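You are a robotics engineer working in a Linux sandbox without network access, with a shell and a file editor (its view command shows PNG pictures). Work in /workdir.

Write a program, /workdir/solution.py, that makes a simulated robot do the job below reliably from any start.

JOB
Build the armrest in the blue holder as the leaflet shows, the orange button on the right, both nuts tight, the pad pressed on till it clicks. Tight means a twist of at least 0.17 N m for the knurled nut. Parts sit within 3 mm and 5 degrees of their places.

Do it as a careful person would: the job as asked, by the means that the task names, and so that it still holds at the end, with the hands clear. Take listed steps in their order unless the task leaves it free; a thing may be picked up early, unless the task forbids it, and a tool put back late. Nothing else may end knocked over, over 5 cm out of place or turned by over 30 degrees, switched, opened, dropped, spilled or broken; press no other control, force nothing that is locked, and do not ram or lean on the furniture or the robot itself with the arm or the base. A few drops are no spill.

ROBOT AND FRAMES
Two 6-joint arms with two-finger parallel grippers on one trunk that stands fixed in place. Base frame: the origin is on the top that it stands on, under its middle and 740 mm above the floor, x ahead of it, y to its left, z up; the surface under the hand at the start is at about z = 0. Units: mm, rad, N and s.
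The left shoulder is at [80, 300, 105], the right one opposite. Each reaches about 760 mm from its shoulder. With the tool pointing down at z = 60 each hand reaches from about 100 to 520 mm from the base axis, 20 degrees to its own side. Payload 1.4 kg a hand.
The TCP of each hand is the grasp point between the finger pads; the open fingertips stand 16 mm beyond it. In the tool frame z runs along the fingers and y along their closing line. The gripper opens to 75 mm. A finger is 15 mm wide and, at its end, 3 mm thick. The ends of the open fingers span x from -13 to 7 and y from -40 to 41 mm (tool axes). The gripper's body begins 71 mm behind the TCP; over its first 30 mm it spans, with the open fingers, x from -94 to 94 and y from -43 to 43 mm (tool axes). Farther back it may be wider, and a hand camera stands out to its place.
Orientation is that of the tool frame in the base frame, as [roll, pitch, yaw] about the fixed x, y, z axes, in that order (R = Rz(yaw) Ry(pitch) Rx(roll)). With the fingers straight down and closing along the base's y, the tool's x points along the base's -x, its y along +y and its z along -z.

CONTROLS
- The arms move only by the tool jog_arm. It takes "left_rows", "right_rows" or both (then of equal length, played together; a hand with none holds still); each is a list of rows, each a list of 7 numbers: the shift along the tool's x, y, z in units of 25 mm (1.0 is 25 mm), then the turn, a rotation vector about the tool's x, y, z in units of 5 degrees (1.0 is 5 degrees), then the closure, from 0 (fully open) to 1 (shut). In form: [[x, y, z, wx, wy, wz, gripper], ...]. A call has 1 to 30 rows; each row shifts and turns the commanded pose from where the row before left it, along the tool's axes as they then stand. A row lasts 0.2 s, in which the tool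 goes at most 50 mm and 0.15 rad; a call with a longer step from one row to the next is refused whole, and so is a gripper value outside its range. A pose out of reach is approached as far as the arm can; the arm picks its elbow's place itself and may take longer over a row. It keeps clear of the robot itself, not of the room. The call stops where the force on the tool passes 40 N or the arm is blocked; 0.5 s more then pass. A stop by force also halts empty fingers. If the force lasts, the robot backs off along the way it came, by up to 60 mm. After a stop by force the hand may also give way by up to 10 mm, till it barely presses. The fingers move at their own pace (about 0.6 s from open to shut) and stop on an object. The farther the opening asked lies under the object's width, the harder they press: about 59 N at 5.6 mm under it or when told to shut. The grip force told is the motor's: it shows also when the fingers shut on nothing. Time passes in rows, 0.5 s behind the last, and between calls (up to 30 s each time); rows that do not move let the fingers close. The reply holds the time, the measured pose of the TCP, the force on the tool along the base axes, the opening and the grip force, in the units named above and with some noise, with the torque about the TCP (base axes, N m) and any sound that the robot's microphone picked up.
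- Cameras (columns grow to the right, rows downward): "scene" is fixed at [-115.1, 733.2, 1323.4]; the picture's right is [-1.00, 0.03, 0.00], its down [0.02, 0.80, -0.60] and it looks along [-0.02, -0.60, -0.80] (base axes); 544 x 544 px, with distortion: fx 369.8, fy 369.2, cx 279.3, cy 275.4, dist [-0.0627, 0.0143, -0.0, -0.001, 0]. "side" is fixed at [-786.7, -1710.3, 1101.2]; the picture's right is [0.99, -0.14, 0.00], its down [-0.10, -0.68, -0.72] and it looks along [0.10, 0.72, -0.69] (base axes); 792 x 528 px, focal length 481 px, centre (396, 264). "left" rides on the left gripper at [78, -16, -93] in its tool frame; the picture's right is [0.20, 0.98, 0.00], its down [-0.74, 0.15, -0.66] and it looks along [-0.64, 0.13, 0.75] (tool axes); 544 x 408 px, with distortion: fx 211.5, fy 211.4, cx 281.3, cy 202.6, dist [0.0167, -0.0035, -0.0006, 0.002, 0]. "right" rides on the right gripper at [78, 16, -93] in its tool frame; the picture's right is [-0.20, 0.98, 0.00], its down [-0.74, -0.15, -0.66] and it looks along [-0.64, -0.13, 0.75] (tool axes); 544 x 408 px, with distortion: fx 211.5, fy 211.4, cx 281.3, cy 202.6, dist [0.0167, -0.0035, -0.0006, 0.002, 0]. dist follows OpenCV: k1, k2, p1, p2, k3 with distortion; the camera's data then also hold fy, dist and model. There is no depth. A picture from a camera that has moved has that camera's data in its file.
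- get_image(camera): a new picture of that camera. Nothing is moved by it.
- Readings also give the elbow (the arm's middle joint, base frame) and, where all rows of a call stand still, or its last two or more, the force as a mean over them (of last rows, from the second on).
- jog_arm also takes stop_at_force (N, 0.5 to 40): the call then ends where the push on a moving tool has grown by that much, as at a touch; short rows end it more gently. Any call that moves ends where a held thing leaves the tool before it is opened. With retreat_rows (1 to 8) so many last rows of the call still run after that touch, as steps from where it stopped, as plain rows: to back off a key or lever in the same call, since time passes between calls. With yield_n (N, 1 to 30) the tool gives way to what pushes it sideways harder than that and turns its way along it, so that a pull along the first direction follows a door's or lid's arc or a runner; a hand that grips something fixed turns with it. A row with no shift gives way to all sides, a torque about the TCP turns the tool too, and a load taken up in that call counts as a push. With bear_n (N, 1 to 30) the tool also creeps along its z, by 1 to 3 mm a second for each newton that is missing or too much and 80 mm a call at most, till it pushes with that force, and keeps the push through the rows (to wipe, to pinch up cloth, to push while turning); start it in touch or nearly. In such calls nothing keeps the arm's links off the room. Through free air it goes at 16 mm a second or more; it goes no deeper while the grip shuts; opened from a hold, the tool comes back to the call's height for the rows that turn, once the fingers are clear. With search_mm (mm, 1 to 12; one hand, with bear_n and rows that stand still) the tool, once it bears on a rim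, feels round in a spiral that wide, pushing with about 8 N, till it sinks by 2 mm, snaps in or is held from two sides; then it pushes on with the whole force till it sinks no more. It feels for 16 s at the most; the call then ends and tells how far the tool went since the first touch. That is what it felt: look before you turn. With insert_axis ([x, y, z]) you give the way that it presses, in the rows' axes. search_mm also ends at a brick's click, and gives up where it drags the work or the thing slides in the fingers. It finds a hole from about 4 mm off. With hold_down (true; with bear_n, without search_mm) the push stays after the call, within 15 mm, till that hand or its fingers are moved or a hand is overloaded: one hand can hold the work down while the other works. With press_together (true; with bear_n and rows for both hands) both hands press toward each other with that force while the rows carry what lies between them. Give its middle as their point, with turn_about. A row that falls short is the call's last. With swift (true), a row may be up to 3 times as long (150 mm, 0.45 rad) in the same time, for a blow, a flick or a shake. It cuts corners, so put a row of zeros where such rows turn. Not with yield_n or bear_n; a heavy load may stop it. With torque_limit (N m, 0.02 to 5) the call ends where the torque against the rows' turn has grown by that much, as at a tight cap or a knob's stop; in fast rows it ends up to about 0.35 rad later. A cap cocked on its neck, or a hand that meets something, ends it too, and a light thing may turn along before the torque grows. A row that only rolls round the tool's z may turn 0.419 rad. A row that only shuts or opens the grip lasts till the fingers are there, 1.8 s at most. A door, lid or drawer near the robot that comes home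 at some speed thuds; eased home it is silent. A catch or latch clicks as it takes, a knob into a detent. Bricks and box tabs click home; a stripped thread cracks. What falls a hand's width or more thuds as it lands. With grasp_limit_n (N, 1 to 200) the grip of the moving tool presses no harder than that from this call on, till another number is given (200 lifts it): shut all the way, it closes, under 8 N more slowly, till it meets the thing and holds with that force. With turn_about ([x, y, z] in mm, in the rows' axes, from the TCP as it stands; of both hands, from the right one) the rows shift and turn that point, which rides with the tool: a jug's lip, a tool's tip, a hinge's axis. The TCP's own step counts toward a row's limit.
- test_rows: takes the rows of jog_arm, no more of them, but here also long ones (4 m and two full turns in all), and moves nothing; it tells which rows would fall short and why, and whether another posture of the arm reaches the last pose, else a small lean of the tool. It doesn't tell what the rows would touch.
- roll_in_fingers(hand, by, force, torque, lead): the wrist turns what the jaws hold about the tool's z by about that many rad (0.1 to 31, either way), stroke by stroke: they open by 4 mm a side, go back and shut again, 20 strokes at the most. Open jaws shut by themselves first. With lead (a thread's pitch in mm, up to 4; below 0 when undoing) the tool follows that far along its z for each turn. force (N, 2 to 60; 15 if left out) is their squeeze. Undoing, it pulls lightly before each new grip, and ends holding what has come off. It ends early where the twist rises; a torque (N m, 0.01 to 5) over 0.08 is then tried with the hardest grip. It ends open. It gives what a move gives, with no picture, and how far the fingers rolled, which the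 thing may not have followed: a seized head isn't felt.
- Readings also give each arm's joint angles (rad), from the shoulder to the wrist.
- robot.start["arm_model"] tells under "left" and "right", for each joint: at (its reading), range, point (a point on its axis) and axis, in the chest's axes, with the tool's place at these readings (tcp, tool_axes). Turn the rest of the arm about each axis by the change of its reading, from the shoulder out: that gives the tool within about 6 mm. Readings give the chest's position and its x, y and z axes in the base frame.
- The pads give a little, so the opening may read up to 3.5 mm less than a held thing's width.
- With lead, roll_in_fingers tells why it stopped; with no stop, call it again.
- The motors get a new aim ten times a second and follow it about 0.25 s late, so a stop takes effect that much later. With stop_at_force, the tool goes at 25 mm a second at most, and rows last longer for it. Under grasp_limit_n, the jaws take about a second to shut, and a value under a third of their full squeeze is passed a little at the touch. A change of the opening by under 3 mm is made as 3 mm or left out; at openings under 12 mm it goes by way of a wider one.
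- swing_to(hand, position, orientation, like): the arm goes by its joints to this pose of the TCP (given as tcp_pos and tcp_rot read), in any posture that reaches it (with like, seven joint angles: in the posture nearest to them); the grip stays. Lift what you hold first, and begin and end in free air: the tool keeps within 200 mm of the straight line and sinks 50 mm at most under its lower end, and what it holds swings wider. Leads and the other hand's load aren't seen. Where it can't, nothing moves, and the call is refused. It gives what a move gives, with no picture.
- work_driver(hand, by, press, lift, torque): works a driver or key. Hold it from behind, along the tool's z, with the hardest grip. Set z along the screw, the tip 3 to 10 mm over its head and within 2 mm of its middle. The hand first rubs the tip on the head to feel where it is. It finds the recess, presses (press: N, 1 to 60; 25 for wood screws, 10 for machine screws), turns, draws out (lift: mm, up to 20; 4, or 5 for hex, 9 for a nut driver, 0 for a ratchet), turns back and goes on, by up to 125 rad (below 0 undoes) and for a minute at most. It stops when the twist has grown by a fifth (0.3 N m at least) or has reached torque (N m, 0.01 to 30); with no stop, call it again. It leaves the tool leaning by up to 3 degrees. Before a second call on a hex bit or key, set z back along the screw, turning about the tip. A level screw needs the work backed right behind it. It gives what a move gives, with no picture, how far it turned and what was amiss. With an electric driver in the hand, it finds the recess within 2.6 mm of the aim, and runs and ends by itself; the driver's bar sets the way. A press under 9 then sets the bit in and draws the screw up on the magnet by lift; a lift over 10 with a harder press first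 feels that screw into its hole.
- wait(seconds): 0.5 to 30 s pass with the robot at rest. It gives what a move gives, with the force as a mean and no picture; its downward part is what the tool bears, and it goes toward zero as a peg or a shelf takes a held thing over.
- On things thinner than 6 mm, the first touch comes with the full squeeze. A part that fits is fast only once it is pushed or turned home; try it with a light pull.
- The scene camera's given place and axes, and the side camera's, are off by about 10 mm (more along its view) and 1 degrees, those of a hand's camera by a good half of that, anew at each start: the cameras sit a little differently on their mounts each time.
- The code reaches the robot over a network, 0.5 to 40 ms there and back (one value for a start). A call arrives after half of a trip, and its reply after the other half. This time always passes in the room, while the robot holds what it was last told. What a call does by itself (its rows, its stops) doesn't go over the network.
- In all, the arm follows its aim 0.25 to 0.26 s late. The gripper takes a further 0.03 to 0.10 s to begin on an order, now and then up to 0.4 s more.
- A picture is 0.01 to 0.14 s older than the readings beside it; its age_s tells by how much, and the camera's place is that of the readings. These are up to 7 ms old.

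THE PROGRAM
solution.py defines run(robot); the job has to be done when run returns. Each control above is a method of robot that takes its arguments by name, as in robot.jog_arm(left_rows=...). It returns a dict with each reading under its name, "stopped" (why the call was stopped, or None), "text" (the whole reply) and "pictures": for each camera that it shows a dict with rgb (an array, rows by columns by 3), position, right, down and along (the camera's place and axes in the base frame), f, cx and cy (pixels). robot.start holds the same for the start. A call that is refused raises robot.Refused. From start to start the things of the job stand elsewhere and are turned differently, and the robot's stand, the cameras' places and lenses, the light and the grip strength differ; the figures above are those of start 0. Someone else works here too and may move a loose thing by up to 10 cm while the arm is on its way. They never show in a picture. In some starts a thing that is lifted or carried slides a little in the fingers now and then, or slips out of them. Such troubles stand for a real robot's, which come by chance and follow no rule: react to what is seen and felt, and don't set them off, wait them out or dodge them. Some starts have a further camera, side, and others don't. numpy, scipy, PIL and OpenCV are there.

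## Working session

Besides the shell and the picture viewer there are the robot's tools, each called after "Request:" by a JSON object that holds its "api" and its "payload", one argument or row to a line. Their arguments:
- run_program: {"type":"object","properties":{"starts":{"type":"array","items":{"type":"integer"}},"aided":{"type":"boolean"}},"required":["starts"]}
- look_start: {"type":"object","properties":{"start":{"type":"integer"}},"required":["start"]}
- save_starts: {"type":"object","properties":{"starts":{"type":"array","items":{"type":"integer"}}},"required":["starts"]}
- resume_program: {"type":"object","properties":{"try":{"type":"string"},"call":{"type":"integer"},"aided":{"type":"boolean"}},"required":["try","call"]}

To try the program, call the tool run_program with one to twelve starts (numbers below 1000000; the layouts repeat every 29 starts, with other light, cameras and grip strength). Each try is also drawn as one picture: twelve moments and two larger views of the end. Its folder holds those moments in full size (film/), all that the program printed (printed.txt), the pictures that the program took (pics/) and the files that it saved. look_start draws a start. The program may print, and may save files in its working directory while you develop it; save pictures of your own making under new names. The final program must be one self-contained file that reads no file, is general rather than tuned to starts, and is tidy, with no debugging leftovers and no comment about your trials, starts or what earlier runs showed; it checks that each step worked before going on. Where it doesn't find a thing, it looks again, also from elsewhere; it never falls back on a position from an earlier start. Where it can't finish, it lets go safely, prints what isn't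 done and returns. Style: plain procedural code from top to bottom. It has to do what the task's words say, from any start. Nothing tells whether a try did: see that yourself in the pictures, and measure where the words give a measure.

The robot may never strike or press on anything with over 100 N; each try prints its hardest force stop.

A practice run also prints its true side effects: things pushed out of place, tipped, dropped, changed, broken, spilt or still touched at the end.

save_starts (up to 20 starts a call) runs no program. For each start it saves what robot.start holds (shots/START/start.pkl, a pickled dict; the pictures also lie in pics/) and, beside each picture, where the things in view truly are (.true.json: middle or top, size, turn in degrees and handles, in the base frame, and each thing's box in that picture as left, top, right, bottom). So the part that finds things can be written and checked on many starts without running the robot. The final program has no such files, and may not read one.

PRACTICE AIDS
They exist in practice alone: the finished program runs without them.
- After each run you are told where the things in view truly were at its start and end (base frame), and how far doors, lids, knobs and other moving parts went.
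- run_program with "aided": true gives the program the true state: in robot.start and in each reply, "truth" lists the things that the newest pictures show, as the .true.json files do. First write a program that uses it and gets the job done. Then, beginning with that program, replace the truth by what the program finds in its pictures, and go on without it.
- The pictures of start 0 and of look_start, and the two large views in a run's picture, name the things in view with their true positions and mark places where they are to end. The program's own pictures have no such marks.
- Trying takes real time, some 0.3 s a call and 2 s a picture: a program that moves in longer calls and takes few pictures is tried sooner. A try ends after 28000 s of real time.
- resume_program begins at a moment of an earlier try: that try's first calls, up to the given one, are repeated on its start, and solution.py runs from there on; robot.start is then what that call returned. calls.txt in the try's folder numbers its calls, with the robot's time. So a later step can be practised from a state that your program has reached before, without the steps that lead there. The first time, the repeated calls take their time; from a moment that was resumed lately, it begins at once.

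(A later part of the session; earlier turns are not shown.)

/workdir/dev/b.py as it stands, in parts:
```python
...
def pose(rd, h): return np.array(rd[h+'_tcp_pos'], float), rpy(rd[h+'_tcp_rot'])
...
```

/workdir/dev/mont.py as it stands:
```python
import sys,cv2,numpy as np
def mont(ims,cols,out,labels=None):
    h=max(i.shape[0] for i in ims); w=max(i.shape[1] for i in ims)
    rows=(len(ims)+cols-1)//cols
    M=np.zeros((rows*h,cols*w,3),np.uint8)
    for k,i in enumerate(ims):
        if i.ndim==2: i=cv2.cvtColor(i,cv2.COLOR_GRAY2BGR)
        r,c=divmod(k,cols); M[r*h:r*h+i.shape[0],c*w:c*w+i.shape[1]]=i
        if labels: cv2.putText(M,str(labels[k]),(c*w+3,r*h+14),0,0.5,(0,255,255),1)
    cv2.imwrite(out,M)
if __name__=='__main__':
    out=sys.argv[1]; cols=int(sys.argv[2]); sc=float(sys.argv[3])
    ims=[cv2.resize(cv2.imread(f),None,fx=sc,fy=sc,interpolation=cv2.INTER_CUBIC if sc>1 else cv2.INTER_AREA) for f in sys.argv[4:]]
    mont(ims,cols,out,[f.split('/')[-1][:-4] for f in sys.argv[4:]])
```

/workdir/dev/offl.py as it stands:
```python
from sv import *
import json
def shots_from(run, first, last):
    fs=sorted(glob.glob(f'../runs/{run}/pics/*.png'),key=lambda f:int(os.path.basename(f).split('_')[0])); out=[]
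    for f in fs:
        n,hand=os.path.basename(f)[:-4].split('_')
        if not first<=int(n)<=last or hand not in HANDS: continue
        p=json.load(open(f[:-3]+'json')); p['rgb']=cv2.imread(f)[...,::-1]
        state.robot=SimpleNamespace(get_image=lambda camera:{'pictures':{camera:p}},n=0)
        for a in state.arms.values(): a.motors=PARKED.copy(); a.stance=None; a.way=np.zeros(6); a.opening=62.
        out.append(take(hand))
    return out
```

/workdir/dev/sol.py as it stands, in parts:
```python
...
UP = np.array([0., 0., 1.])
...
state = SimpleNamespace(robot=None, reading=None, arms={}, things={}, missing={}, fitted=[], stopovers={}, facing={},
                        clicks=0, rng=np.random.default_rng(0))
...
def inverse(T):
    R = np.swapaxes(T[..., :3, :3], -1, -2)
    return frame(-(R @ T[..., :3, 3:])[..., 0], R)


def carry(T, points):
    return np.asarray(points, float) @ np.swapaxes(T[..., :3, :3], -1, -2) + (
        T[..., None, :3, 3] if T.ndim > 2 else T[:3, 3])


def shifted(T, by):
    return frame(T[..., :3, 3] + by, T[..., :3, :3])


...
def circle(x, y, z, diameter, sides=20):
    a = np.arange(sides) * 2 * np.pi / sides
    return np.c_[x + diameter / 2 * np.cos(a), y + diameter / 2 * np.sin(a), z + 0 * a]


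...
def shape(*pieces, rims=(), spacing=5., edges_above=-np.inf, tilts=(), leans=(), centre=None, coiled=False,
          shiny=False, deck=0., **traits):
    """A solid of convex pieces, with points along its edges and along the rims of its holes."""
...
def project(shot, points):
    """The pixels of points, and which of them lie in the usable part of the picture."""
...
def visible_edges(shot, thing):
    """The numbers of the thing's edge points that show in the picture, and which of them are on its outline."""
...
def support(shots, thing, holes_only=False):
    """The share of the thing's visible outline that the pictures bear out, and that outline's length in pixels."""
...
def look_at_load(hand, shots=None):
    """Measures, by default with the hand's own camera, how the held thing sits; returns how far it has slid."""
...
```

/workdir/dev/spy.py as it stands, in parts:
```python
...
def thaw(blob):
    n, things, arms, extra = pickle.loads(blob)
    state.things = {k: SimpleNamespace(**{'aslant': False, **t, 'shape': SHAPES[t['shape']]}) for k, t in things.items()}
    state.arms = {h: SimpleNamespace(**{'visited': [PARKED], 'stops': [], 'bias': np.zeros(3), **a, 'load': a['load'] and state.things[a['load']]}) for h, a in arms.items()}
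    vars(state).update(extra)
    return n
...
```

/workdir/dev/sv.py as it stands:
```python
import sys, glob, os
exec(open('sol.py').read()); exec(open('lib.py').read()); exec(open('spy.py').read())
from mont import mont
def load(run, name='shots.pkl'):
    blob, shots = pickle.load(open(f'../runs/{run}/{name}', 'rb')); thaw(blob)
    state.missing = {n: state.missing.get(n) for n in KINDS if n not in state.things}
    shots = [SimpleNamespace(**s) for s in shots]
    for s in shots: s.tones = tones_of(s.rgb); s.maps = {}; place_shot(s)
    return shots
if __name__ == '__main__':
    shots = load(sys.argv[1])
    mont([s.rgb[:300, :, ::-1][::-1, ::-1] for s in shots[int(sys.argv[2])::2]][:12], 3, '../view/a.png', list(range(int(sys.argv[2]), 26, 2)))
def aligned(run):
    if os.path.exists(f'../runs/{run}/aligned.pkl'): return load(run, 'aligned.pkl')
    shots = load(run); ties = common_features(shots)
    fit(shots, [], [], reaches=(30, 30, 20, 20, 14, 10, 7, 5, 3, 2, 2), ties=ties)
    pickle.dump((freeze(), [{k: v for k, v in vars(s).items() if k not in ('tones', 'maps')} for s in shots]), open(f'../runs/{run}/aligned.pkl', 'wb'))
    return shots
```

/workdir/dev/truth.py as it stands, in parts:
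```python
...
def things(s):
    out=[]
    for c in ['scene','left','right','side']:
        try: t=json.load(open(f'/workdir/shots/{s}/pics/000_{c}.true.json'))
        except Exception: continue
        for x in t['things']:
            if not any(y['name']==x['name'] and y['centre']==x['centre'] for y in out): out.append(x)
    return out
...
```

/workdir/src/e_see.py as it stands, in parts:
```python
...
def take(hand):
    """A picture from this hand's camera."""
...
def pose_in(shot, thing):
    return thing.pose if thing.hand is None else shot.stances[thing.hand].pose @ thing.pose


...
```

Request:
{"api": "run_program", "payload": {
  "starts": [204]
}}

```text
start 204: the program ran to its end; ended at 370 s after 182 calls; force stops 0; side effects: none; picture: runs/061_start204/film.png
truly, at the start (base frame, mm): arm bracket middle [228.0, 346.0, 83.0], turned 124.0 degrees; guide sleeve middle [259.0, 172.0, 20.0], turned 137.0 degrees; arm column middle [442.0, 8.0, 68.0], turned -101.0 degrees; height button middle [282.0, -87.0, 19.0], turned -18.0 degrees; head cover middle [345.0, -235.0, 13.0], turned -100.0 degrees; arm pad middle [449.0, -210.0, 16.0], turned -95.0 degrees; column stand middle [366.0, 300.0, 16.0], turned -90.0 degrees; fittings board middle [256.0, -230.0, 6.0], turned -90.0 degrees; leaflet middle [607.0, -246.0, 133.0], turned -91.0 degrees
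truly, at the end (base frame, mm): arm bracket middle [335.0, -1.0, 95.0], turned -90.0 degrees; guide sleeve middle [259.0, 172.0, 20.0], turned 137.0 degrees; arm column middle [442.0, 8.0, 68.0], turned -101.0 degrees; height button middle [196.0, -96.0, 19.0], turned -17.0 degrees; button spring middle [275.0, 103.0, 6.0], turned 84.0 degrees; head cover middle [345.0, -235.0, 13.0], turned -100.0 degrees; knurled nut middle [165.0, -157.0, 6.0], turned -122.0 degrees; arm pad middle [449.0, -210.0, 16.0], turned -95.0 degrees; fittings board middle [256.0, -230.0, 6.0], turned -90.0 degrees; column stand middle [366.0, 300.0, 16.0], turned -90.0 degrees; leaflet middle [607.0, -246.0, 133.0], turned -91.0 degrees
button is not where it was.
done 1 calls 182 cpu 84 MB 411
```

```bash
cd /workdir/dev; export OPENBLAS_NUM_THREADS=1; tail -n 5 ../src/e_see.py; grep -A14 "move bracket" ../runs/061_start204/log.txt | cut -c1-150; cat > t_sl.py <<'E'
from offl import *
np.set_printoptions(precision=1,suppress=True,linewidth=200)
for seed in (0,1):
  thaw(open('../runs/061_start204/ck_bracket_held.pkl','rb').read()); state.rng=np.random.default_rng(seed)
  arm=state.arms['left']; t=arm.load
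  if seed==0: print(t.pose.round(2))
  state.robot=SimpleNamespace(n=0)
  for n in (145,149,151,153,155,156,159,161,163,165):
    p=json.load(open(f'../runs/060_start204/pics/{n}_left.json')); p['rgb']=cv2.imread(f'../runs/060_start204/pics/{n}_left.png')[...,::-1]
    state.robot=SimpleNamespace(get_image=lambda camera:{'pictures':{camera:p}},n=n)
    arm.stance=None; arm.opening=5.; arm.grip=5.
    d=look_at_load('left'); w=pose_in(take('left'),t)
    print('      ',n,round(d,1),'tool',arm.stance.pose[:3,3],arm.stance.pose[:3,2].round(2),'bracket',w[:3,3],'up',w[:3,2].round(2),'x',w[:3,0].round(2))
E
python t_sl.py
```

```text
            comb(shots, thing, wide_spread)
            fit(shots, [thing], [spread], reaches=(4, 3, 2, 2))
            shown, length = support(shots, thing)
            best = max(best, (shown * length / (length + 8) - .06, thing.pose), key=lambda pair: pair[0])
    thing.support, thing.pose = best
move bracket left 6.0 24.0 [331.95 141.69   0.  ] [ 0.5   0.   -0.87]
  pick bracket [  0.76 529.89] [-1.64  0.33  0.14 -0.19  0.37  0.33] 126
  pick bracket [  0.91 578.14] [-2.6  -0.4  -0.34 -0.14  0.48  0.14] 128
  width 5.7 [-0.45 -0.24 -0.    0.   -0.   -0.  ]
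  in hand 0.91 [-0.43  0.1   0.47 -0.09  0.05 -0.02] 132
  in hand 0.9 [-2.74  0.16  1.91 -0.04 -0.93 -0.08] 135
  on table [-2.74  1.17  1.29  0.01  0.01 -0.  ]
  inspect bracket left 3 [393.18 142.08  82.43] 0 False 0.79
move bracket left 6.0 24.0 None [-0.5   0.   -0.87]
  pick bracket [  0.76 715.8 ] [ 0.48 -0.93  0.29  0.09 -0.04 -0.22] 148
  pick bracket [  0.73 793.58] [-0.04 -1.14 -0.02  0.09  0.05 -0.15] 150
  width 5.7 [-0.67 -0.15  0.82  0.    0.    0.  ]
  in hand 0.81 [ 0.09 -0.25 -0.22 -0.02  0.12 -0.26] 154
== checkpoint bracket_held call 154 t 341.6 cpu 81
  in hand 0.82 [ 0.84 -0.12  2.45  0.06 -0.28  0.07] 156
  in hand 0.83 [ 0.05 -0.06 -0.2   0.02  0.03  0.02] 162
  guide bracket [  0.    1.8 -41.7   0.3   0.1   0.2] [[0.8, 0.85], [0.58, 0.77]] 0.63 162
  guide bracket [ -1.7  -0.6 -33.6  -0.8  -0.2  -0.1] [[0.81, 0.87], [0.69, 0.76]] 0.74 165
  guide bracket [ -0.8   0.1 -33.7  -0.7  -0.3  -0.1] [[0.8, 0.87], [0.68, 0.77]] 0.73 168
  guide bracket [ -1.2  -0.5 -22.6  -0.9  -0.6  -0.2] [[0.83, 0.84], [0.63, 0.76]] 0.68 171
  guide bracket [ 0.6  0.4 -7.2 -0.2 -0.2  0.2] [[0.83, 0.84], [0.71, 0.77]] 0.76 174
  guide bracket [ 0.1  0.4 -0.4  0.3  0.3  0.1] [[0.78, 0.86], [0.7, 0.77]] 0.75 177
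  seated bracket [-0.01 -0.52  0.15] [  0.84 829.68]
[[  0.    0.9  -0.5  71.1]
 [  1.   -0.    0.   -0.2]
 [ -0.   -0.5  -0.9 126.7]
 [  0.    0.    0.    1. ]]
  in hand 0.12 [  38.6    1.7 -192.9   -1.1   89.4    0.2] 145
       145 203.9 tool [262.7 380.4 110.7] [-0.3  0.4 -0.9] bracket [227.4 433.4 221.8] up [ 0.3 -0.4 -0.8] x [ 0.8  0.6 -0. ]
  in hand 0.62 [-102.9   -1.2  -56.6    0.    48.5   -1. ] 149
       149 121.9 tool [136.2 -23.8 133.9] [-0.4 -0.4 -0.8] bracket [184.3  21.9 237.4] up [-0.3 -0.3 -0.9] x [-0.6  0.8 -0.1]
  in hand 0.7 [ 0.  -0.2 -0.1 -0.   0.4 -0.3] 151
       151 1.3 tool [119.7 -34.6 129.6] [-0.4 -0.3 -0.8] bracket [164.9   5.8 236.7] up [-0.3 -0.2 -0.9] x [-0.6  0.8 -0.1]
  in hand 0.76 [ 5.2 -0.6  0.5 -0.3 -3.4 -1.2] 153
       153 8.3 tool [119.3 -35.6 128.5] [-0.4 -0.4 -0.8] bracket [165.5   7.  234.1] up [-0.3 -0.2 -0.9] x [-0.6  0.8 -0. ]
  in hand 0.95 [-0.2 -0.1 -0.  -0.   0.3 -0.1] 155
       155 0.6 tool [115.5 -35.8 126.9] [-0.5 -0.4 -0.8] bracket [167.   11.3 228.1] up [-0.3 -0.3 -0.9] x [-0.6  0.8 -0.1]
  in hand 0.85 [-0.1 -0.1 -0.1 -0.   0.2 -0.2] 156
       156 0.5 tool [115.3 -35.7 126.9] [-0.5 -0.4 -0.8] bracket [167.1  11.4 228.1] up [-0.3 -0.3 -0.9] x [-0.6  0.8 -0.1]
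  in hand 0.79 [ 0.2 -0.1  0.1  0.3  1.1 -0.1] 159
       159 3.5 tool [394.3  95.5 139.6] [ 0.  -0.6 -0.8] bracket [391.9 161.  243.6] up [ 0.  -0.4 -0.9] x [-1.   0.1 -0.1]
  in hand 0.78 [ 0.3 -0.   0.   0.4  0.9 -0.1] 161
       161 3.2 tool [390.9 107.8 139.1] [-0.  -0.6 -0.8] bracket [389.9 173.5 243. ] up [ 0.  -0.4 -0.9] x [-1.   0.1 -0.1]
  in hand 0.8 [-0.2 -0.2 -0.1 -0.4 -0.6 -0.2] 163
       163 2.3 tool [390.2  87.  135.5] [ 0.  -0.5 -0.9] bracket [387.5 133.2 249.4] up [ 0.  -0.2 -1. ] x [-1.   0.1 -0.1]
  in hand 0.85 [-0.5  0.1 -0.1 -0.6 -1.6  0.2] 165
       165 5.5 tool [389.8  89.5 136.4] [ 0.  -0.5 -0.9] bracket [387.7 137.6 249.6] up [ 0.  -0.2 -1. ] x [-1.   0.1 -0.1]
  in hand 0.16 [-151.3    4.6   11.8   -2.   -61.9   -1.6] 145
       145 156.4 tool [262.7 380.4 110.7] [-0.3  0.4 -0.9] bracket [266.6 379.7 -49.3] up [-0.1  0.   1. ] x [0.8 0.6 0. ]
  in hand 0.39 [ -73.7    3.1 -160.5   -1.4  -64.4   -0.6] 149
       149 179.3 tool [135.9 -23.7 134. ] [-0.4 -0.4 -0.8] bracket [245.2  60.5  61.9] up [-0.7 -0.5  0.5] x [-0.6  0.8 -0.1]
  in hand 0.57 [-1.9  2.7 26.8 -1.6 11.  -0.9] 151
       151 27.8 tool [119.  -34.8 130.4] [-0.4 -0.4 -0.8] bracket [218.9  45.8  41.4] up [-0.6 -0.5  0.6] x [-0.6  0.8  0. ]
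  in hand 0.6 [-0.1  0.2 -0.1 -0.5 -0.  -0.1] 153
       153 1.2 tool [118.8 -35.7 129.1] [-0.4 -0.4 -0.8] bracket [214.8  40.7  32.3] up [-0.6 -0.5  0.7] x [-0.6  0.8 -0. ]
  in hand 0.59 [ 14.3   0.4 -63.1  -0.5 -25.9  -0.4] 155
       155 66.6 tool [115.1 -35.9 127.4] [-0.5 -0.4 -0.8] bracket [228.4  56.3  80.3] up [-0.7 -0.6  0.3] x [-0.6  0.8 -0. ]
  in hand 0.8 [ 0.   0.2 -0.1  0.2 -0.1 -0. ] 156
       156 0.4 tool [114.8 -35.9 127.7] [-0.5 -0.4 -0.8] bracket [228.1  56.3  80.3] up [-0.7 -0.6  0.3] x [-0.6  0.8 -0. ]
  in hand 0.6 [ 223.8   -0.9  -68.4   -0.4 -100.4    0.7] 159
       159 238.5 tool [394.   94.9 140.4] [ 0.  -0.6 -0.8] bracket [370.6 110.  289.4] up [ 0.1 -0.1 -1. ] x [-1.   0.1 -0.2]
  in hand 0.7 [ 0.4 -0.3  0.6  0.4  0.6  0. ] 161
       161 2.6 tool [391.2 108.2 138.5] [ 0.  -0.6 -0.8] bracket [367.7 122.4 287.3] up [ 0.2 -0.1 -1. ] x [-1.   0.1 -0.2]
  in hand 0.7 [-0.3  0.2  0.4  0.6  0.8  0. ] 163
       163 2.7 tool [390.5  87.6 134.9] [ 0.  -0.5 -0.9] bracket [363.3  75.2 282.7] up [ 0.2  0.  -1. ] x [-1.   0.1 -0.2]
  in hand 0.68 [-0.1  0.5  0.3  0.6  0.1 -0.1] 165
       165 1.7 tool [390.2  90.1 135.8] [ 0.  -0.5 -0.9] bracket [363.4  79.4 283.5] up [ 0.2  0.  -1. ] x [-1.   0.1 -0.2]
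```

```bash
cd /workdir/dev; export OPENBLAS_NUM_THREADS=1; cat > t_sl.py <<'E'
from offl import *
import sv
np.set_printoptions(precision=1,suppress=True,linewidth=200)
def load_pic(n):
    p=json.load(open(f'../runs/060_start204/pics/{n}_left.json')); p['rgb']=cv2.imread(f'../runs/060_start204/pics/{n}_left.png')[...,::-1]
    state.robot=SimpleNamespace(get_image=lambda camera:{'pictures':{camera:p}},n=n); state.arms['left'].stance=None
ims=[]
for seed in (0,1,2):
  thaw(open('../runs/061_start204/ck_survey.pkl','rb').read()); state.rng=np.random.default_rng(seed)
  arm=state.arms['left']; t=state.things['bracket']; arm.opening=5.7; arm.grip=5.7
  load_pic(145); s=take('left'); t.pose=inverse(shifted(arm.stance.pose,-33*UP))@t.pose; t.pose[1,3]=3*0; t.hand='left'; arm.load=t
  if seed==0: print(t.pose.round(2), inverse(t.pose)[:3,3])
  for n in (145,149,151,153,155,156,159,161,163,165):
    load_pic(n); d=look_at_load('left'); s=take('left'); w=pose_in(s,t)
    print('      ',n,round(d,1),'bracket',w[:3,3],'up',w[:3,2].round(2),np.round(support([s],t),2), 'low',carry(w,t.shape.corners)[:,2].min().round())
    if seed==0 and n in (145,149,153,156,159,165):
        im=cv2.resize(s.rgb[...,::-1].copy(),None,fx=1.5,fy=1.5); idx,out=visible_edges(s,t)
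        for u,v in project(s,carry(w,t.shape.at[idx]))[0]: cv2.circle(im,(int(u*1.5),int(v*1.5)),1,(0,0,255),-1)
        ims.append(im[::-1,::-1])
mont(ims,2,'../view/a.png',[145,149,153,156,159,165])
E
python t_sl.py
```

```text
[[ -0.   -0.9   0.5 -41.1]
 [ -1.   -0.   -0.    0. ]
 [  0.   -0.5  -0.9  68.5]
 [  0.    0.    0.    1. ]] [-0.3 -1.3 79.9]
  in hand 0.91 [ 1.3 -0.4 -0.9  0.3 -0.1  0. ] 145
       145 2.1 bracket [262.4 382.5  34.3] up [0. 0. 1.] [  0.9 518.6] low 34.0
  in hand 0.29 [-2.3  1.   0.8 -1.1  4.7  0.1] 149
       149 15.8 bracket [134.3 -30.8  53.7] up [0.1 0.1 1. ] [  0.4 486.5] low 49.0
  in hand 0.3 [ -0.2   0.7 -13.8  -0.5  -3.3  -1.1] 151
       151 15.1 bracket [126.6 -31.5  59.7] up [0.  0.1 1. ] [  0.4 468.1] low 58.0
  in hand 0.29 [ -1.4   1.9 -10.8  -1.    3.7  -0.5] 153
       153 19.7 bracket [127.9 -29.7  66.2] up [0.1 0.1 1. ] [  0.4 437.7] low 61.0
  in hand 0.3 [-10.2   0.6  -2.9  -0.3  -5.   -0.4] 155
       155 12.5 bracket [129.  -27.   59.8] up [0.1 0.1 1. ] [  0.4 409.1] low 56.0
  in hand 0.35 [ 0.4  0.2 -0.4  0.   0.1 -0.1] 156
       156 0.6 bracket [128.6 -26.8  60.5] up [0.1 0.1 1. ] [  0.3 404.6] low 56.0
  in hand 0.38 [14.8  1.  17.3  0.1  7.2 -1.7] 159
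       159 24.2 bracket [395.4  92.   69. ] up [0.  0.2 1. ] [  0.5 379.8] low 63.0
  in hand 0.39 [-1.9  0.4 11.1 -0.2 -1.1 -0.7] 161
       161 12.7 bracket [391.9  99.1  58.2] up [0.  0.2 1. ] [  0.5 370.6] low 52.0
  in hand 0.33 [ 1.1  0.3  2.8  0.2  1.  -0.4] 163
       163 3.3 bracket [392.3  90.3  52.4] up [-0.   0.1  1. ] [  0.3 313.6] low 50.0
  in hand 0.39 [ 0.6  0.1  1.7  0.3  0.6 -0.5] 165
       165 2.1 bracket [391.4  90.4  52. ] up [0.  0.1 1. ] [  0.4 316.7] low 49.0
  in hand 0.91 [ 1.3 -0.4 -0.9  0.3 -0.1  0. ] 145
       145 2.1 bracket [262.4 382.5  34.3] up [0. 0. 1.] [  0.9 518.6] low 34.0
  in hand 0.29 [-2.2  0.5  0.6 -0.2  5.9  0.9] 149
       149 19.0 bracket [134.6 -31.2  54. ] up [0.1 0.2 1. ] [  0.4 492.8] low 49.0
  in hand 0.3 [ -1.9   1.1 -12.3  -0.8  -3.7  -1.1] 151
       151 13.9 bracket [127.2 -31.2  57.8] up [0.  0.1 1. ] [  0.4 472.8] low 56.0
  in hand 0.3 [  0.9  -0.2 -12.1  -0.6  -2.6  -0.1] 153
       153 13.2 bracket [128.7 -31.7  66.7] up [0.1 0.1 1. ] [  0.4 464.7] low 64.0
  in hand 0.29 [-4.2  1.4 -9.  -0.8  3.3 -0.7] 155
       155 18.9 bracket [128.4 -28.3  68.8] up [0.1 0.1 1. ] [  0.4 435. ] low 63.0
  in hand 0.36 [ 0.4  0.3 -0.2 -0.2 -0.3 -0.3] 156
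       156 1.4 bracket [127.8 -28.1  69.4] up [0.1 0.1 1. ] [  0.4 435.4] low 64.0
  in hand 0.3 [19.5 -0.8  9.9  0.7 11.3 -0.6] 159
       159 22.9 bracket [396.5  90.7  86.8] up [-0.   0.4  0.9] [  0.4 428.3] low 78.0
  in hand 0.29 [ 1.1 -0.5  1.7  0.  -1.1 -0.7] 161
       161 5.0 bracket [393.5 101.   85.4] up [-0.   0.3  0.9] [  0.3 430.4] low 77.0
  in hand 0.27 [-7.2  1.4 -5.1 -1.6 -7.2 -0.4] 163
       163 13.3 bracket [393.7  98.4  82.6] up [-0.   0.1  1. ] [  0.3 400.4] low 81.0
  in hand 0.34 [ 0.5  0.2 -0.1 -0.3  0.2  0.2] 165
       165 1.0 bracket [392.7  99.9  83.7] up [-0.   0.1  1. ] [  0.3 401. ] low 82.0
  in hand 0.91 [ 1.3 -0.4 -0.9  0.3 -0.1  0. ] 145
       145 2.1 bracket [262.4 382.5  34.3] up [0. 0. 1.] [  0.9 518.6] low 34.0
  in hand 0.29 [-1.7  0.3  0.4 -0.5  5.2  0.3] 149
       149 16.6 bracket [134.4 -31.5  54.5] up [0.1 0.2 1. ] [  0.3 494.8] low 50.0
  in hand 0.3 [ -0.1  -0.5 -14.2   0.2  -2.4   0.2] 151
       151 15.5 bracket [127.5 -33.1  60.9] up [0.  0.1 1. ] [  0.4 486.2] low 59.0
  in hand 0.28 [ -0.1  -1.  -12.   -0.    5.4   0.5] 153
       153 24.3 bracket [130.2 -33.6  69.3] up [0.2 0.2 1. ] [  0.3 465.1] low 63.0
  in hand 0.27 [-6.6 -0.2 -5.9 -0.1 -4.7  0. ] 155
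       155 9.6 bracket [130.9 -31.8  67.7] up [0.1 0.2 1. ] [  0.3 462.9] low 62.0
  in hand 0.34 [-0.4  0.5  0.1 -0.2 -0.  -0. ] 156
       156 0.8 bracket [130.6 -31.2  67.4] up [0.1 0.2 1. ] [  0.3 445. ] low 62.0
  in hand 0.29 [ 7.7 -1.6 18.1  1.8 31.1 -0.6] 159
       159 81.8 bracket [403.3  95.   71.3] up [-0.   0.7  0.7] [  0.4 349.7] low 54.0
  in hand 0.4 [10.7 -0.5 -8.3 -0.9 12.2 -0.5] 161
       161 25.3 bracket [398.7 103.4  84. ] up [0.  0.8 0.6] [  0.5 371. ] low 63.0
  in hand 0.42 [2.4 0.1 1.5 0.5 0.9 0.8] 163
       163 4.3 bracket [398.4  89.1  80.5] up [0.  0.7 0.7] [  0.4 321.8] low 63.0
  in hand 0.43 [ 0.4  0.2  0.4 -0.5  0.1 -0.3] 165
       165 1.5 bracket [397.6  90.5  81.1] up [0.  0.7 0.7] [  0.4 315.4] low 63.0
```

View /workdir/view/a.png

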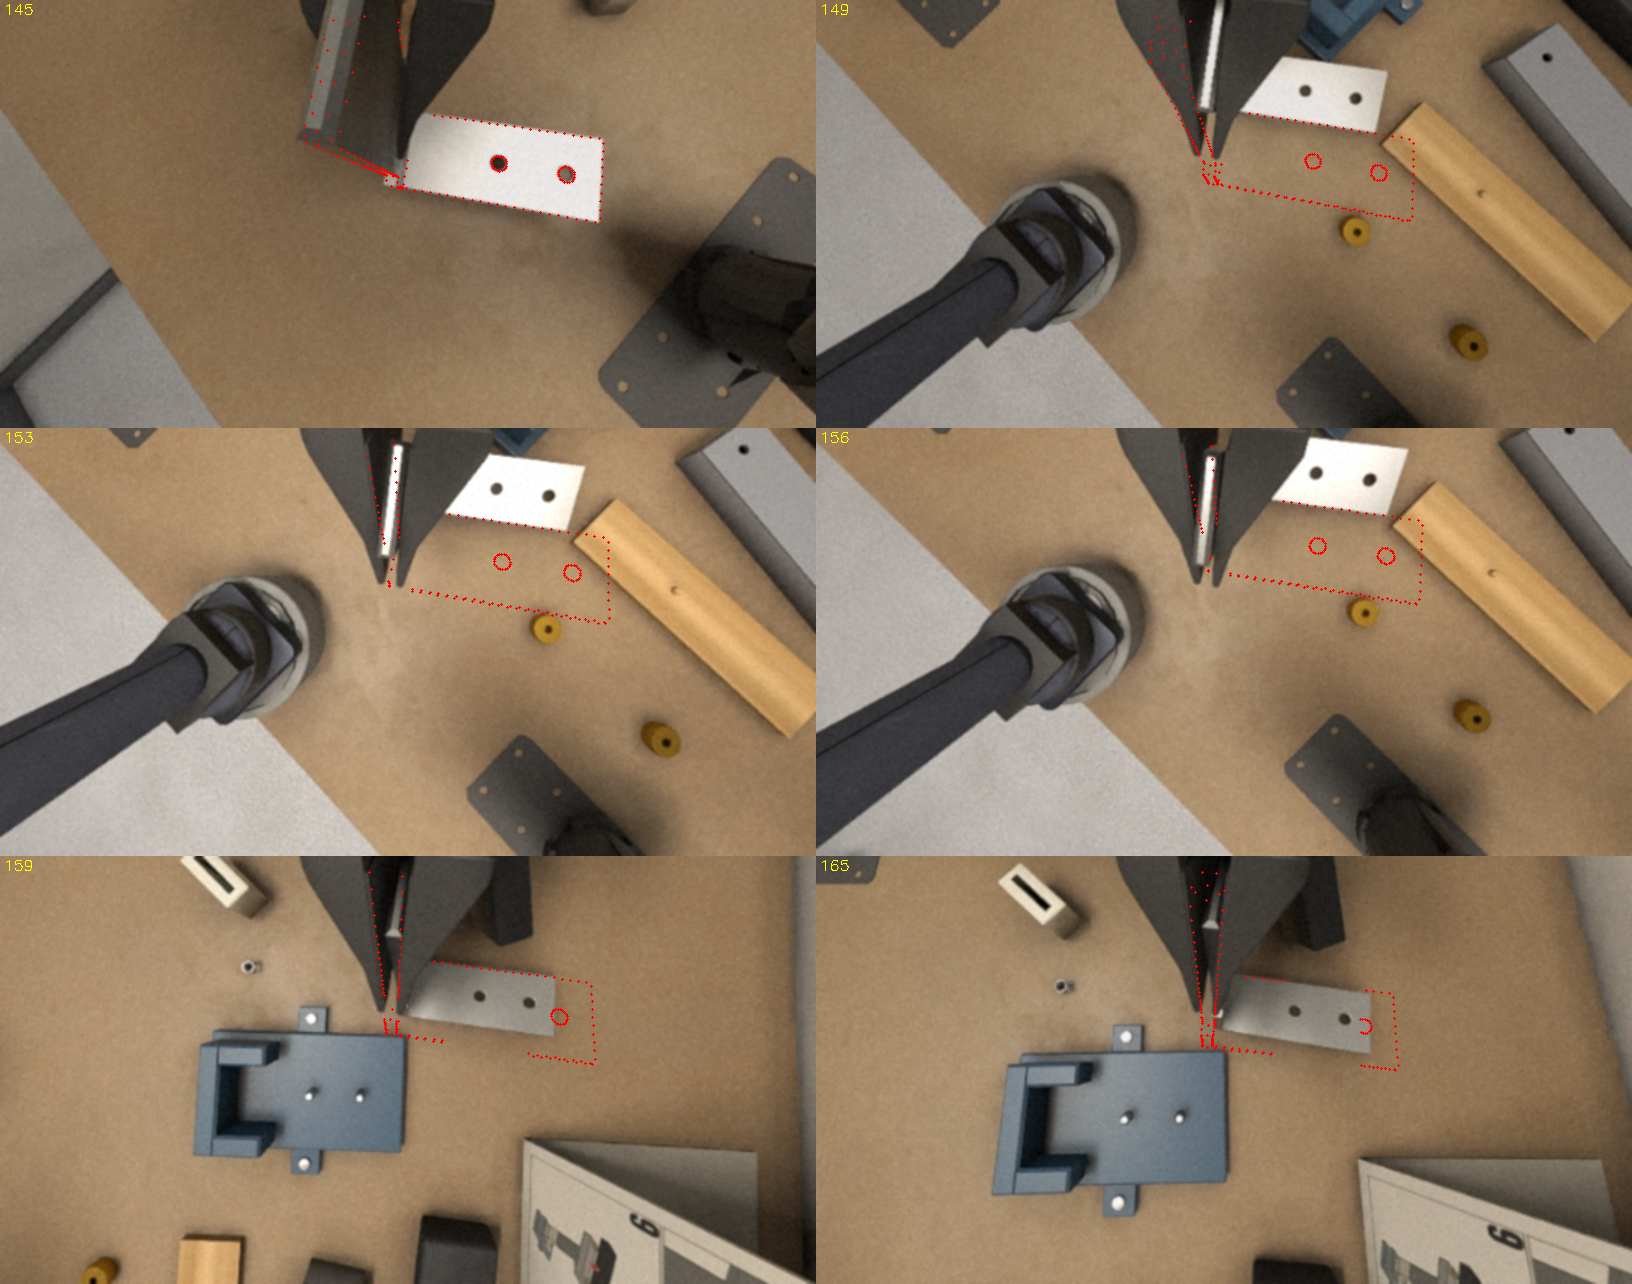

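```bash
cd /workdir; ls; wc -l src/*.py; cp final_059.py solution.py; grep -n "def look_at_load" -A75 src/i_handle.py
```

```text
dev
final_051.py
final_054.py
final_057.py
final_059.py
pics
runs
shots
solution.py
src
src_bak_049
src_bak_051
src_bak_054
src_bak_056
src_bak_057
src_bak_059
start0
view
   169 src/a_geo.py
    89 src/b_shapes.py
    76 src/c_parts.py
   361 src/d_arm.py
   371 src/e_see.py
   275 src/f_find.py
   186 src/g_plan.py
    62 src/h_steer.py
   193 src/h_z_look.py
   381 src/i_handle.py
    87 src/j_nuts.py
   236 src/k_job.py
  2486 total
129:def look_at_load(hand, shots=None):
130-    """Measures, by default with the hand's own camera, how the held thing sits; returns how far it has slid."""
131-    check_grip(hand)
132-    arm = state.arms[hand]
133-    thing, before = arm.load, arm.load.pose
134-    swings = np.array((0, 0, 14, -14, 28, -28, 42, -42, 56, -56, 70, -70, 84, -84)) * DEG
135-    guesses = frame(BETWEEN_PADS, turn(1, swings)) @ frame(-BETWEEN_PADS) @ before
136-    recover(shots or [take(hand)], thing, IN_HAND, SLIP, [] if thing.shape.coiled else guesses, .72)
137-    arm.burden = thing.shape.mass * np.r_[carry(thing.pose, thing.shape.centre), 1]
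138-    print("  in hand", round(thing.support, 2), gap(before, thing.pose) / (1, 1, 1, DEG, DEG, DEG), state.robot.n)  #DBG
139-    return norm(carry(thing.pose, thing.shape.corners) - carry(before, thing.shape.corners)).max()
140-
141-
142-def let_go(hand):
143-    """Opens the fingers round the held thing and draws them back."""
144-    arm = state.arms[hand]
145-    check_grip(hand)
146-    arm.burden = np.zeros(4)
147-    drive(hand, arm.motors[None])
148-    others, openings = standing(), [opening_for(arm.grip + 1, spare) for spare in SPARES]
149-    unload(hand)
150-    rooms = [ease(room_to(others, centres, radii, -np.inf), radii)
151-             for centres, radii in (arm_balls(hand, arm.q, opening) for opening in openings)]
152-    back_off(hand, openings[(np.minimum(rooms, .45) + SPARES / 100).argmax()])
153-
154-
155-def costs_at(hand, goals, rise):
156-    """How awkward it is to lower the held thing by rise onto each of the goals and to let go of it there."""
157-    arm = state.arms[hand]
158-    tools, path = goals @ inverse(arm.load.pose), ((0, 0), (BACK_OFF, 0), (0, rise))
159-    return awkwardness(hand, tools, path, arm.opening + 7, standing(), arm.load.shape.mass)
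160-
161-
162-def aim_for(hand, goal, rise):
163-    """Of the like poses of the held thing at the goal, the one that suits the arm best."""
164-    thing = state.arms[hand].load
165-    goals = spun(thing.shape, goal)
166-    tools = along_path(goals @ inverse(thing.pose), ((0, 0), (0, rise)))
167-    margins = joint_margin(hand, solve_joints(hand, tools)).min(0)
168-    if margins.max() < .02:
169-        raise Trouble(f"the {thing.name} is held in a way that does not suit its place")
170-    costs = np.min([costs_at(hand, shifted(goals, UP * short), rise - short) + 4 * short for short in (0, 2.5, 5)], 0)
171-    return goals[costs.argmin() if np.isfinite(costs.min()) else margins.argmax()]
172-
173-
174-def hover(hand, goal, rise, more=(0,)):
175-    """Carries the held thing to rise above the goal, or more if it can; returns the like of the goal that it chose."""
176-    thing = state.arms[hand].load
177-    for _ in range(4):
178-        goal = aim_for(hand, goal, rise)
179-        q = solve_joints(hand, shifted(goal, UP * np.add(rise, more)[:, None]) @ inverse(thing.pose))
180-        travel(hand, q[joint_margin(hand, q) > .02][0])
181-        if look_at_load(hand) < 8:
182-            return goal
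183-    raise Trouble(f"the {thing.name} keeps sliding in the fingers")
184-
185-
186-def set_on_table(hand, spot):
187-    """Lowers the held thing until the table bears it and lets go."""
188-    arm = state.arms[hand]
189-    park(OTHER[hand])
190-    thing, spot = arm.load, hover(hand, spot, 25)
191-    steer(hand, shifted(spot, UP * 5) @ inverse(thing.pose), GRIP_TOLERANCE * 1.5)
192-    glide(hand, gap(arm.pose, shifted(spot, UP * -3) @ inverse(thing.pose)), step=4, free=False)
193-    print("  on table", gap(arm.pose @ thing.pose, spot))  #DBG
194-    let_go(hand)
195-    thing.pose, thing.spread = shifted(spot, (thing.pose - spot)[:3, 3] * (1, 1, 0)), ON_TABLE
196-
197-
198-def lift_clear(hand):
199-    """Lifts the held thing off whatever it is on."""
200-    arm, rises = state.arms[hand], np.arange(0., 140, 5)
201-    look_at_load(hand)
202-    tools = shifted(arm.pose, UP * rises[:, None])
203-    room = room_to(standing(), carry(tools @ arm.load.pose, arm.load.shape.outline), 0.).min(-1)
204-    room[joint_margin(hand, solve_joints(hand, tools)) < .03] = -np.inf
```

```bash
cd /workdir; cat dev/t_sl.py; grep -n "leans" src/*.py
```

```text
from offl import *
import sv
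np.set_printoptions(precision=1,suppress=True,linewidth=200)
def load_pic(n):
    p=json.load(open(f'../runs/060_start204/pics/{n}_left.json')); p['rgb']=cv2.imread(f'../runs/060_start204/pics/{n}_left.png')[...,::-1]
    state.robot=SimpleNamespace(get_image=lambda camera:{'pictures':{camera:p}},n=n); state.arms['left'].stance=None
ims=[]
for seed in (0,1,2):
  thaw(open('../runs/061_start204/ck_survey.pkl','rb').read()); state.rng=np.random.default_rng(seed)
  arm=state.arms['left']; t=state.things['bracket']; arm.opening=5.7; arm.grip=5.7
  load_pic(145); s=take('left'); t.pose=inverse(shifted(arm.stance.pose,-33*UP))@t.pose; t.pose[1,3]=3*0; t.hand='left'; arm.load=t
  if seed==0: print(t.pose.round(2), inverse(t.pose)[:3,3])
  for n in (145,149,151,153,155,156,159,161,163,165):
    load_pic(n); d=look_at_load('left'); s=take('left'); w=pose_in(s,t)
    print('      ',n,round(d,1),'bracket',w[:3,3],'up',w[:3,2].round(2),np.round(support([s],t),2), 'low',carry(w,t.shape.corners)[:,2].min().round())
    if seed==0 and n in (145,149,153,156,159,165):
        im=cv2.resize(s.rgb[...,::-1].copy(),None,fx=1.5,fy=1.5); idx,out=visible_edges(s,t)
        for u,v in project(s,carry(w,t.shape.at[idx]))[0]: cv2.circle(im,(int(u*1.5),int(v*1.5)),1,(0,0,255),-1)
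        ims.append(im[::-1,::-1])
mont(ims,2,'../view/a.png',[145,149,153,156,159,165])
src/b_shapes.py:61:def shape(*pieces, rims=(), spacing=5., edges_above=-np.inf, tilts=(), leans=(), centre=None, coiled=False,
src/b_shapes.py:83:    rests = [turn(axis, angle * DEG) for axis, angle in [(0, 0), *tilts, *leans]]
src/b_shapes.py:88:        rests=rests[:1 + len(tilts)], leans=rests[1 + len(tilts):], at=at[keep], along=along[keep], n1=n1[keep],
src/c_parts.py:48:                 tilts=[(0, 90)], leans=[(0, 36)],
src/f_find.py:236:    for rest in shape.rests + shape.leans + shape.rests[:1] * (1 if shape.rests[1:] else 3):
src/g_plan.py:36:        leans = np.arange(72 // (shape.spins if place.axis == 2 else 1)) * 5 * DEG
src/g_plan.py:37:        R = np.concatenate([closing[place.axis] @ turn(2, flip) @ turn(1, leans) for flip in flips])
src/k_job.py:10:    leans, yaws = (angles.ravel() * DEG for angles in np.meshgrid((25, 32, 40, 50, 60), np.arange(0, 360, 10)))
src/k_job.py:11:    R = pointing(yaws, leans)
src/k_job.py:13:    costs = np.array([awkwardness(hand, tools, ((0, 4), (0, 16)), PRESS_OPENING, standing(thing)) + leans
```

```bash
cd /workdir; cat src/c_parts.py; grep -n "def recover" -B2 -A45 src/*.py; grep -n "^def comb" -A40 src/*.py; grep -n "^SLIP\|^IN_HAND\|^BETWEEN_PADS" src/*.py
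```

```text
# ---------------------------------------------------------------- the things on the table

def site(point, axis, width, bite, dislike=0.):
    """A place to grip: the fingers close along that axis, and the point lies bite mm beyond the TCP."""
    return SimpleNamespace(point=np.array(point, float), axis=axis, width=width, bite=bite, dislike=dislike)


STUD_X, BUTTON_X, HEAD_TOP, STUD_TOP = 75., 47., 101., 135.
ROUND = 24
SHAPES = {
    "holder": shape(block((-26.5, 134), 95, (0, 11.7)), bevelled((-20, -4), (-41, 41), (11.7, 42), 2),
                    *[bevelled((-4, 30), y, (11.7, 42), 2) for y in ((25.7, 41), (-41, -25.7))],
                    *[peg(x, 0, (11.7, 7.8), (23.3, 7.8), (26, 4.4)) for x in (60, 100)],
                    *[block((43, 66.5), y, (0, 7.8)) for y in ((47.5, 70), (-70, -47.5))],
                    *[peg(55.5, y, (7.8, 10), (10, 10)) for y in (59, -59)], spins=1, deck=11.7),
    "bracket": shape(block((3, 120), 50, (0, 6)), block(6, 50, (0, 48)),
                     np.vstack([block(6, 40, (48, 163)), oblong(2.5, 36.5, 165)]),
                     rims=[(circle(x, 0, 6, 9.5), UP) for x in (60, 100)],
                     spins=1, mass=.55, shiny=True, centre=(28, 0, 44), tilts=[(0, 90), (0, -90), (1, -90)],
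                     sites=[*[site((0, 0, z), 0, 6, 2) for z in (75, 110, 145)],
                            *[site((0, 0, z), 1, 40, 6) for z in (75, 110, 145)],
                            *[site((x, 0, 3), 2, 6, 2) for x in (40, 80)],
                            site((0, 0, 30), 1, 50, 6), site((35, 0, 4), 1, 50, 12, 5)]),
    "sleeve": shape(rounded(54, 24, 40, 2), spacing=4, spins=2, mass=.04, tilts=[(0, 90), (1, 90)],
                    rims=[(oblong(40.7, 6.6, z), side * UP) for z, side in ((40, 1), (0, -1))],
                    sites=[site((x, 0, 22), 1, 24, 5) for x in (-10, 0, 10)] + [site((0, 0, 22), 0, 54, 8, .3)]),
    "column": shape(tube(56.1, 26.1, 95, 1.8), block(176, 40, (95, HEAD_TOP)),
                    *[peg(x, 0, (HEAD_TOP, 13.8), (121, 13.8)) for x in (STUD_X, -STUD_X)],
                    *[peg(x, 0, (121, 5.5), (133.7, 5.5), (STUD_TOP, 4)) for x in (STUD_X, -STUD_X)],
                    rims=[(circle(BUTTON_X, 0, z, 21.3), side * UP) for z, side in ((HEAD_TOP, 1), (95, -1))],
                    spins=1, mass=.15, centre=(0, 0, 65), tilts=[(0, 85.7), (0, -85.7)],
                    sites=[site((x, 0, 98), 1, 40, 3, .3) for x in (0, -25, 25, -55, 55)]
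                    + [site((0, 0, z), *across) for z in (45, 65) for across in ((1, 26, 4), (0, 56, 7))]),
    "button": shape(peg(0, 0, (0, 14), (2.8, 20), (22, 20)), peg(0, 0, (22, 28), (30, 28)),
                    peg(0, 0, (30, 6), (35.3, 6), (37.2, 3.8)), spacing=3, spins=ROUND, mass=.015,
                    tilts=[(0, 78.5), (0, 162)],
                    sites=[site((0, 0, 27), 1, 28, 11)]),
    "spring": shape(peg(0, 0, (0, 10.8), (11.5, 10.8)), spacing=1.5, spins=ROUND, mass=.002, coiled=True,
                    tilts=[(0, 90)],
                    sites=[site((0, 0, 8.5), 1, 10.8, 12.5),
                           site((0, 0, 5.75), 2, 11.5, 14, 4), site((0, 0, 5.75), 2, 11.5, 17, 8)]),
    "cover": shape(block(183, 47, (0, 26)), rims=[(circle(x, 0, 26, 7.6), UP) for x in (STUD_X, -STUD_X)],
                   spins=2, mass=.06, tilts=[(0, 90)],
                   sites=[site((x, 0, 15), 1, 47, 6) for x in (0, -30, 30, -60, 60)]),
    "nut": shape(peg(0, 0, (.1, 22.5), (10.9, 22.5)), spacing=3, spins=ROUND, mass=.02,
                 tilts=[(0, 90)], leans=[(0, 36)],
                 rims=[(circle(0, 0, z, 6.5), side * UP) for z, side in ((11, 1), (0, -1))],
                 sites=[site((0, 0, 7.5), 1, 21.8, 11.5), site((0, 0, 9), 1, 21.8, 12.5, 4)]),
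    "pad": shape(rounded(215, 58, 31, 4.7), spins=2, mass=.1, tilts=[(0, 90)],
                 sites=[site((x, 0, 17), 1, 58, 6) for x in (0, -35, 35, -70, 70)]),
    "stand": shape(block(120, 70, (0, 11.7)), block(38.5, 5, (11.7, 31)), spins=2, deck=11.7),
    "board": shape(block(210, 50, (0, 8)), spins=2, deck=8.),
    "leaflet": shape(np.vstack([block((-96, 96), 420, (0, 4)), oblong((57, 61), 420, 258)]), spacing=10, spins=1),
    "wall": shape(block((0, 50), 3000, (0, 900)), spacing=500),
}
FLAT_TOPS = {"bracket": 6., "column": HEAD_TOP, "button": 30., "cover": 26.}
KINDS = {name: name.split()[-1] for name in ("leaflet", "holder", "pad", "column", "cover", "button", "sleeve",
                                             "board", "stand", "bracket", "first nut", "second nut", "spring")}

# Brightness, redness and yellowness against the table's, as logarithms, and how much each of them varies.
COLOURS = {
    "table": ((-.05, 0, 0), (.2, .017, .03)),
    "holder": ((-.35, -.3, -.45), (.35, .06, .08)),
    "bracket": ((.16, -.095, -.175), (.45, .028, .048)),
    "sleeve": ((.1, -.072, -.108), (.4, .027, .045)),
    "column": ((-.97, -.085, -.175), (.3, .045, .075)),
    "button": ((-.35, .32, .47), (.45, .09, .17)),
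    "spring": ((0, -.08, -.15), (.35, .03, .055)),
    "cover": ((-.05, -.124, -.245), (.28, .02, .035)),
    "nut": ((-.42, .1, .56), (.4, .05, .18)),
    "pad": ((-.84, -.11, -.22), (.28, .03, .045)),
    "stand": ((-.05, .052, .14), (.24, .02, .042)),
    "board": ((.1, .035, .106), (.2, .018, .042)),
}
src/e_see.py-358-
src/e_see.py-359-
src/e_see.py:360:def recover(shots, thing, spread, wide_spread, guesses, good):
src/e_see.py-361-    """Fits one thing; while the pictures bear that out poorly, combs round other guesses. Keeps the best support."""
src/e_see.py-362-    fit(shots, [thing], [spread])
src/e_see.py-363-    best = support(shots, thing)[0], thing.pose
src/e_see.py-364-    for guess, enough in zip(guesses, [good] * 2 + [good - .15] * len(guesses)):
src/e_see.py-365-        if best[0] < enough:
src/e_see.py-366-            thing.pose = guess
src/e_see.py-367-            comb(shots, thing, wide_spread)
src/e_see.py-368-            fit(shots, [thing], [spread], reaches=(4, 3, 2, 2))
src/e_see.py-369-            shown, length = support(shots, thing)
src/e_see.py-370-            best = max(best, (shown * length / (length + 8) - .06, thing.pose), key=lambda pair: pair[0])
src/e_see.py-371-    thing.support, thing.pose = best
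src/e_see.py:332:def comb(shots, thing, spread):
src/e_see.py-333-    """Leaves the thing at that pose round its own whose edges match best."""
src/e_see.py-334-    edges = [visible_edges(shot, thing)[0] for shot in shots]
src/e_see.py-335-    edges = [index[::len(index) // 90 + 1] for index in edges]
src/e_see.py-336-    pivot = inverse(thing.pose)[:3, 3] if thing.hand else thing.shape.middle
src/e_see.py-337-
src/e_see.py-338-    def score(poses, blur):
src/e_see.py-339-        return sum(edge_scores(shot, thing, index, poses, blur) for shot, index in zip(shots, edges))
src/e_see.py-340-
src/e_see.py-341-    thing.pose = evolve(thing.pose[None], pivot, spread, [partial(score, blur=blur) for blur in (3.5, 1.8, 1.)])[0]
src/e_see.py-342-
src/e_see.py-343-
src/e_see.py-344-def align(shot, things, span=7.):
src/e_see.py-345-    """Shifts the camera, or the other hand if that holds them, by up to span until the things match best."""
src/e_see.py-346-    sight = unit(carry(pose_in(shot, things[0]), things[0].shape.middle) - shot.pose[:3, 3])
src/e_see.py-347-    across = unit(np.cross(sight, shot.pose[:3, 1]))
src/e_see.py-348-    steps = np.stack(np.meshgrid(*[np.linspace(-1, 1, 17)] * 2, np.linspace(-.7, .7, 5)), -1).reshape(-1, 3)
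src/e_see.py-349-    shifts, score = span * steps @ np.array([across, np.cross(sight, across), sight]), 0
src/e_see.py-350-    for thing in things:
src/e_see.py-351-        index, axes = visible_edges(shot, thing)[0], shot.stances[thing.hand].pose[:3, :3] if thing.hand else np.eye(3)
src/e_see.py-352-        stride = len(index) // 200 + 1
src/e_see.py-353-        score += stride * edge_scores(shot, thing, index[::stride], shifted(thing.pose, shifts @ axes), 1.4)
src/e_see.py-354-    best = shifts[((score.clip(0) + 200) / (3 + norm(steps) ** 2)).argmax()]
src/e_see.py-355-    stance = shot.stances[things[0].hand or shot.hand]
src/e_see.py-356-    stance.drift = stance.drift + np.r_[best if things[0].hand else -best, 0, 0, 0]
src/e_see.py-357-    place_shot(shot)
src/e_see.py-358-
src/e_see.py-359-
src/e_see.py-360-def recover(shots, thing, spread, wide_spread, guesses, good):
src/e_see.py-361-    """Fits one thing; while the pictures bear that out poorly, combs round other guesses. Keeps the best support."""
src/e_see.py-362-    fit(shots, [thing], [spread])
src/e_see.py-363-    best = support(shots, thing)[0], thing.pose
src/e_see.py-364-    for guess, enough in zip(guesses, [good] * 2 + [good - .15] * len(guesses)):
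src/e_see.py-365-        if best[0] < enough:
src/e_see.py-366-            thing.pose = guess
src/e_see.py-367-            comb(shots, thing, wide_spread)
src/e_see.py-368-            fit(shots, [thing], [spread], reaches=(4, 3, 2, 2))
src/e_see.py-369-            shown, length = support(shots, thing)
src/e_see.py-370-            best = max(best, (shown * length / (length + 8) - .06, thing.pose), key=lambda pair: pair[0])
src/e_see.py-371-    thing.support, thing.pose = best
src/i_handle.py:5:IN_HAND, SLIP = (2.5, 1.5, 2.5, 2.5, 4, 2.5), (6, .3, 6, .5, 6, .5)
src/i_handle.py:7:BETWEEN_PADS = np.array([0., 0., 5.])
```

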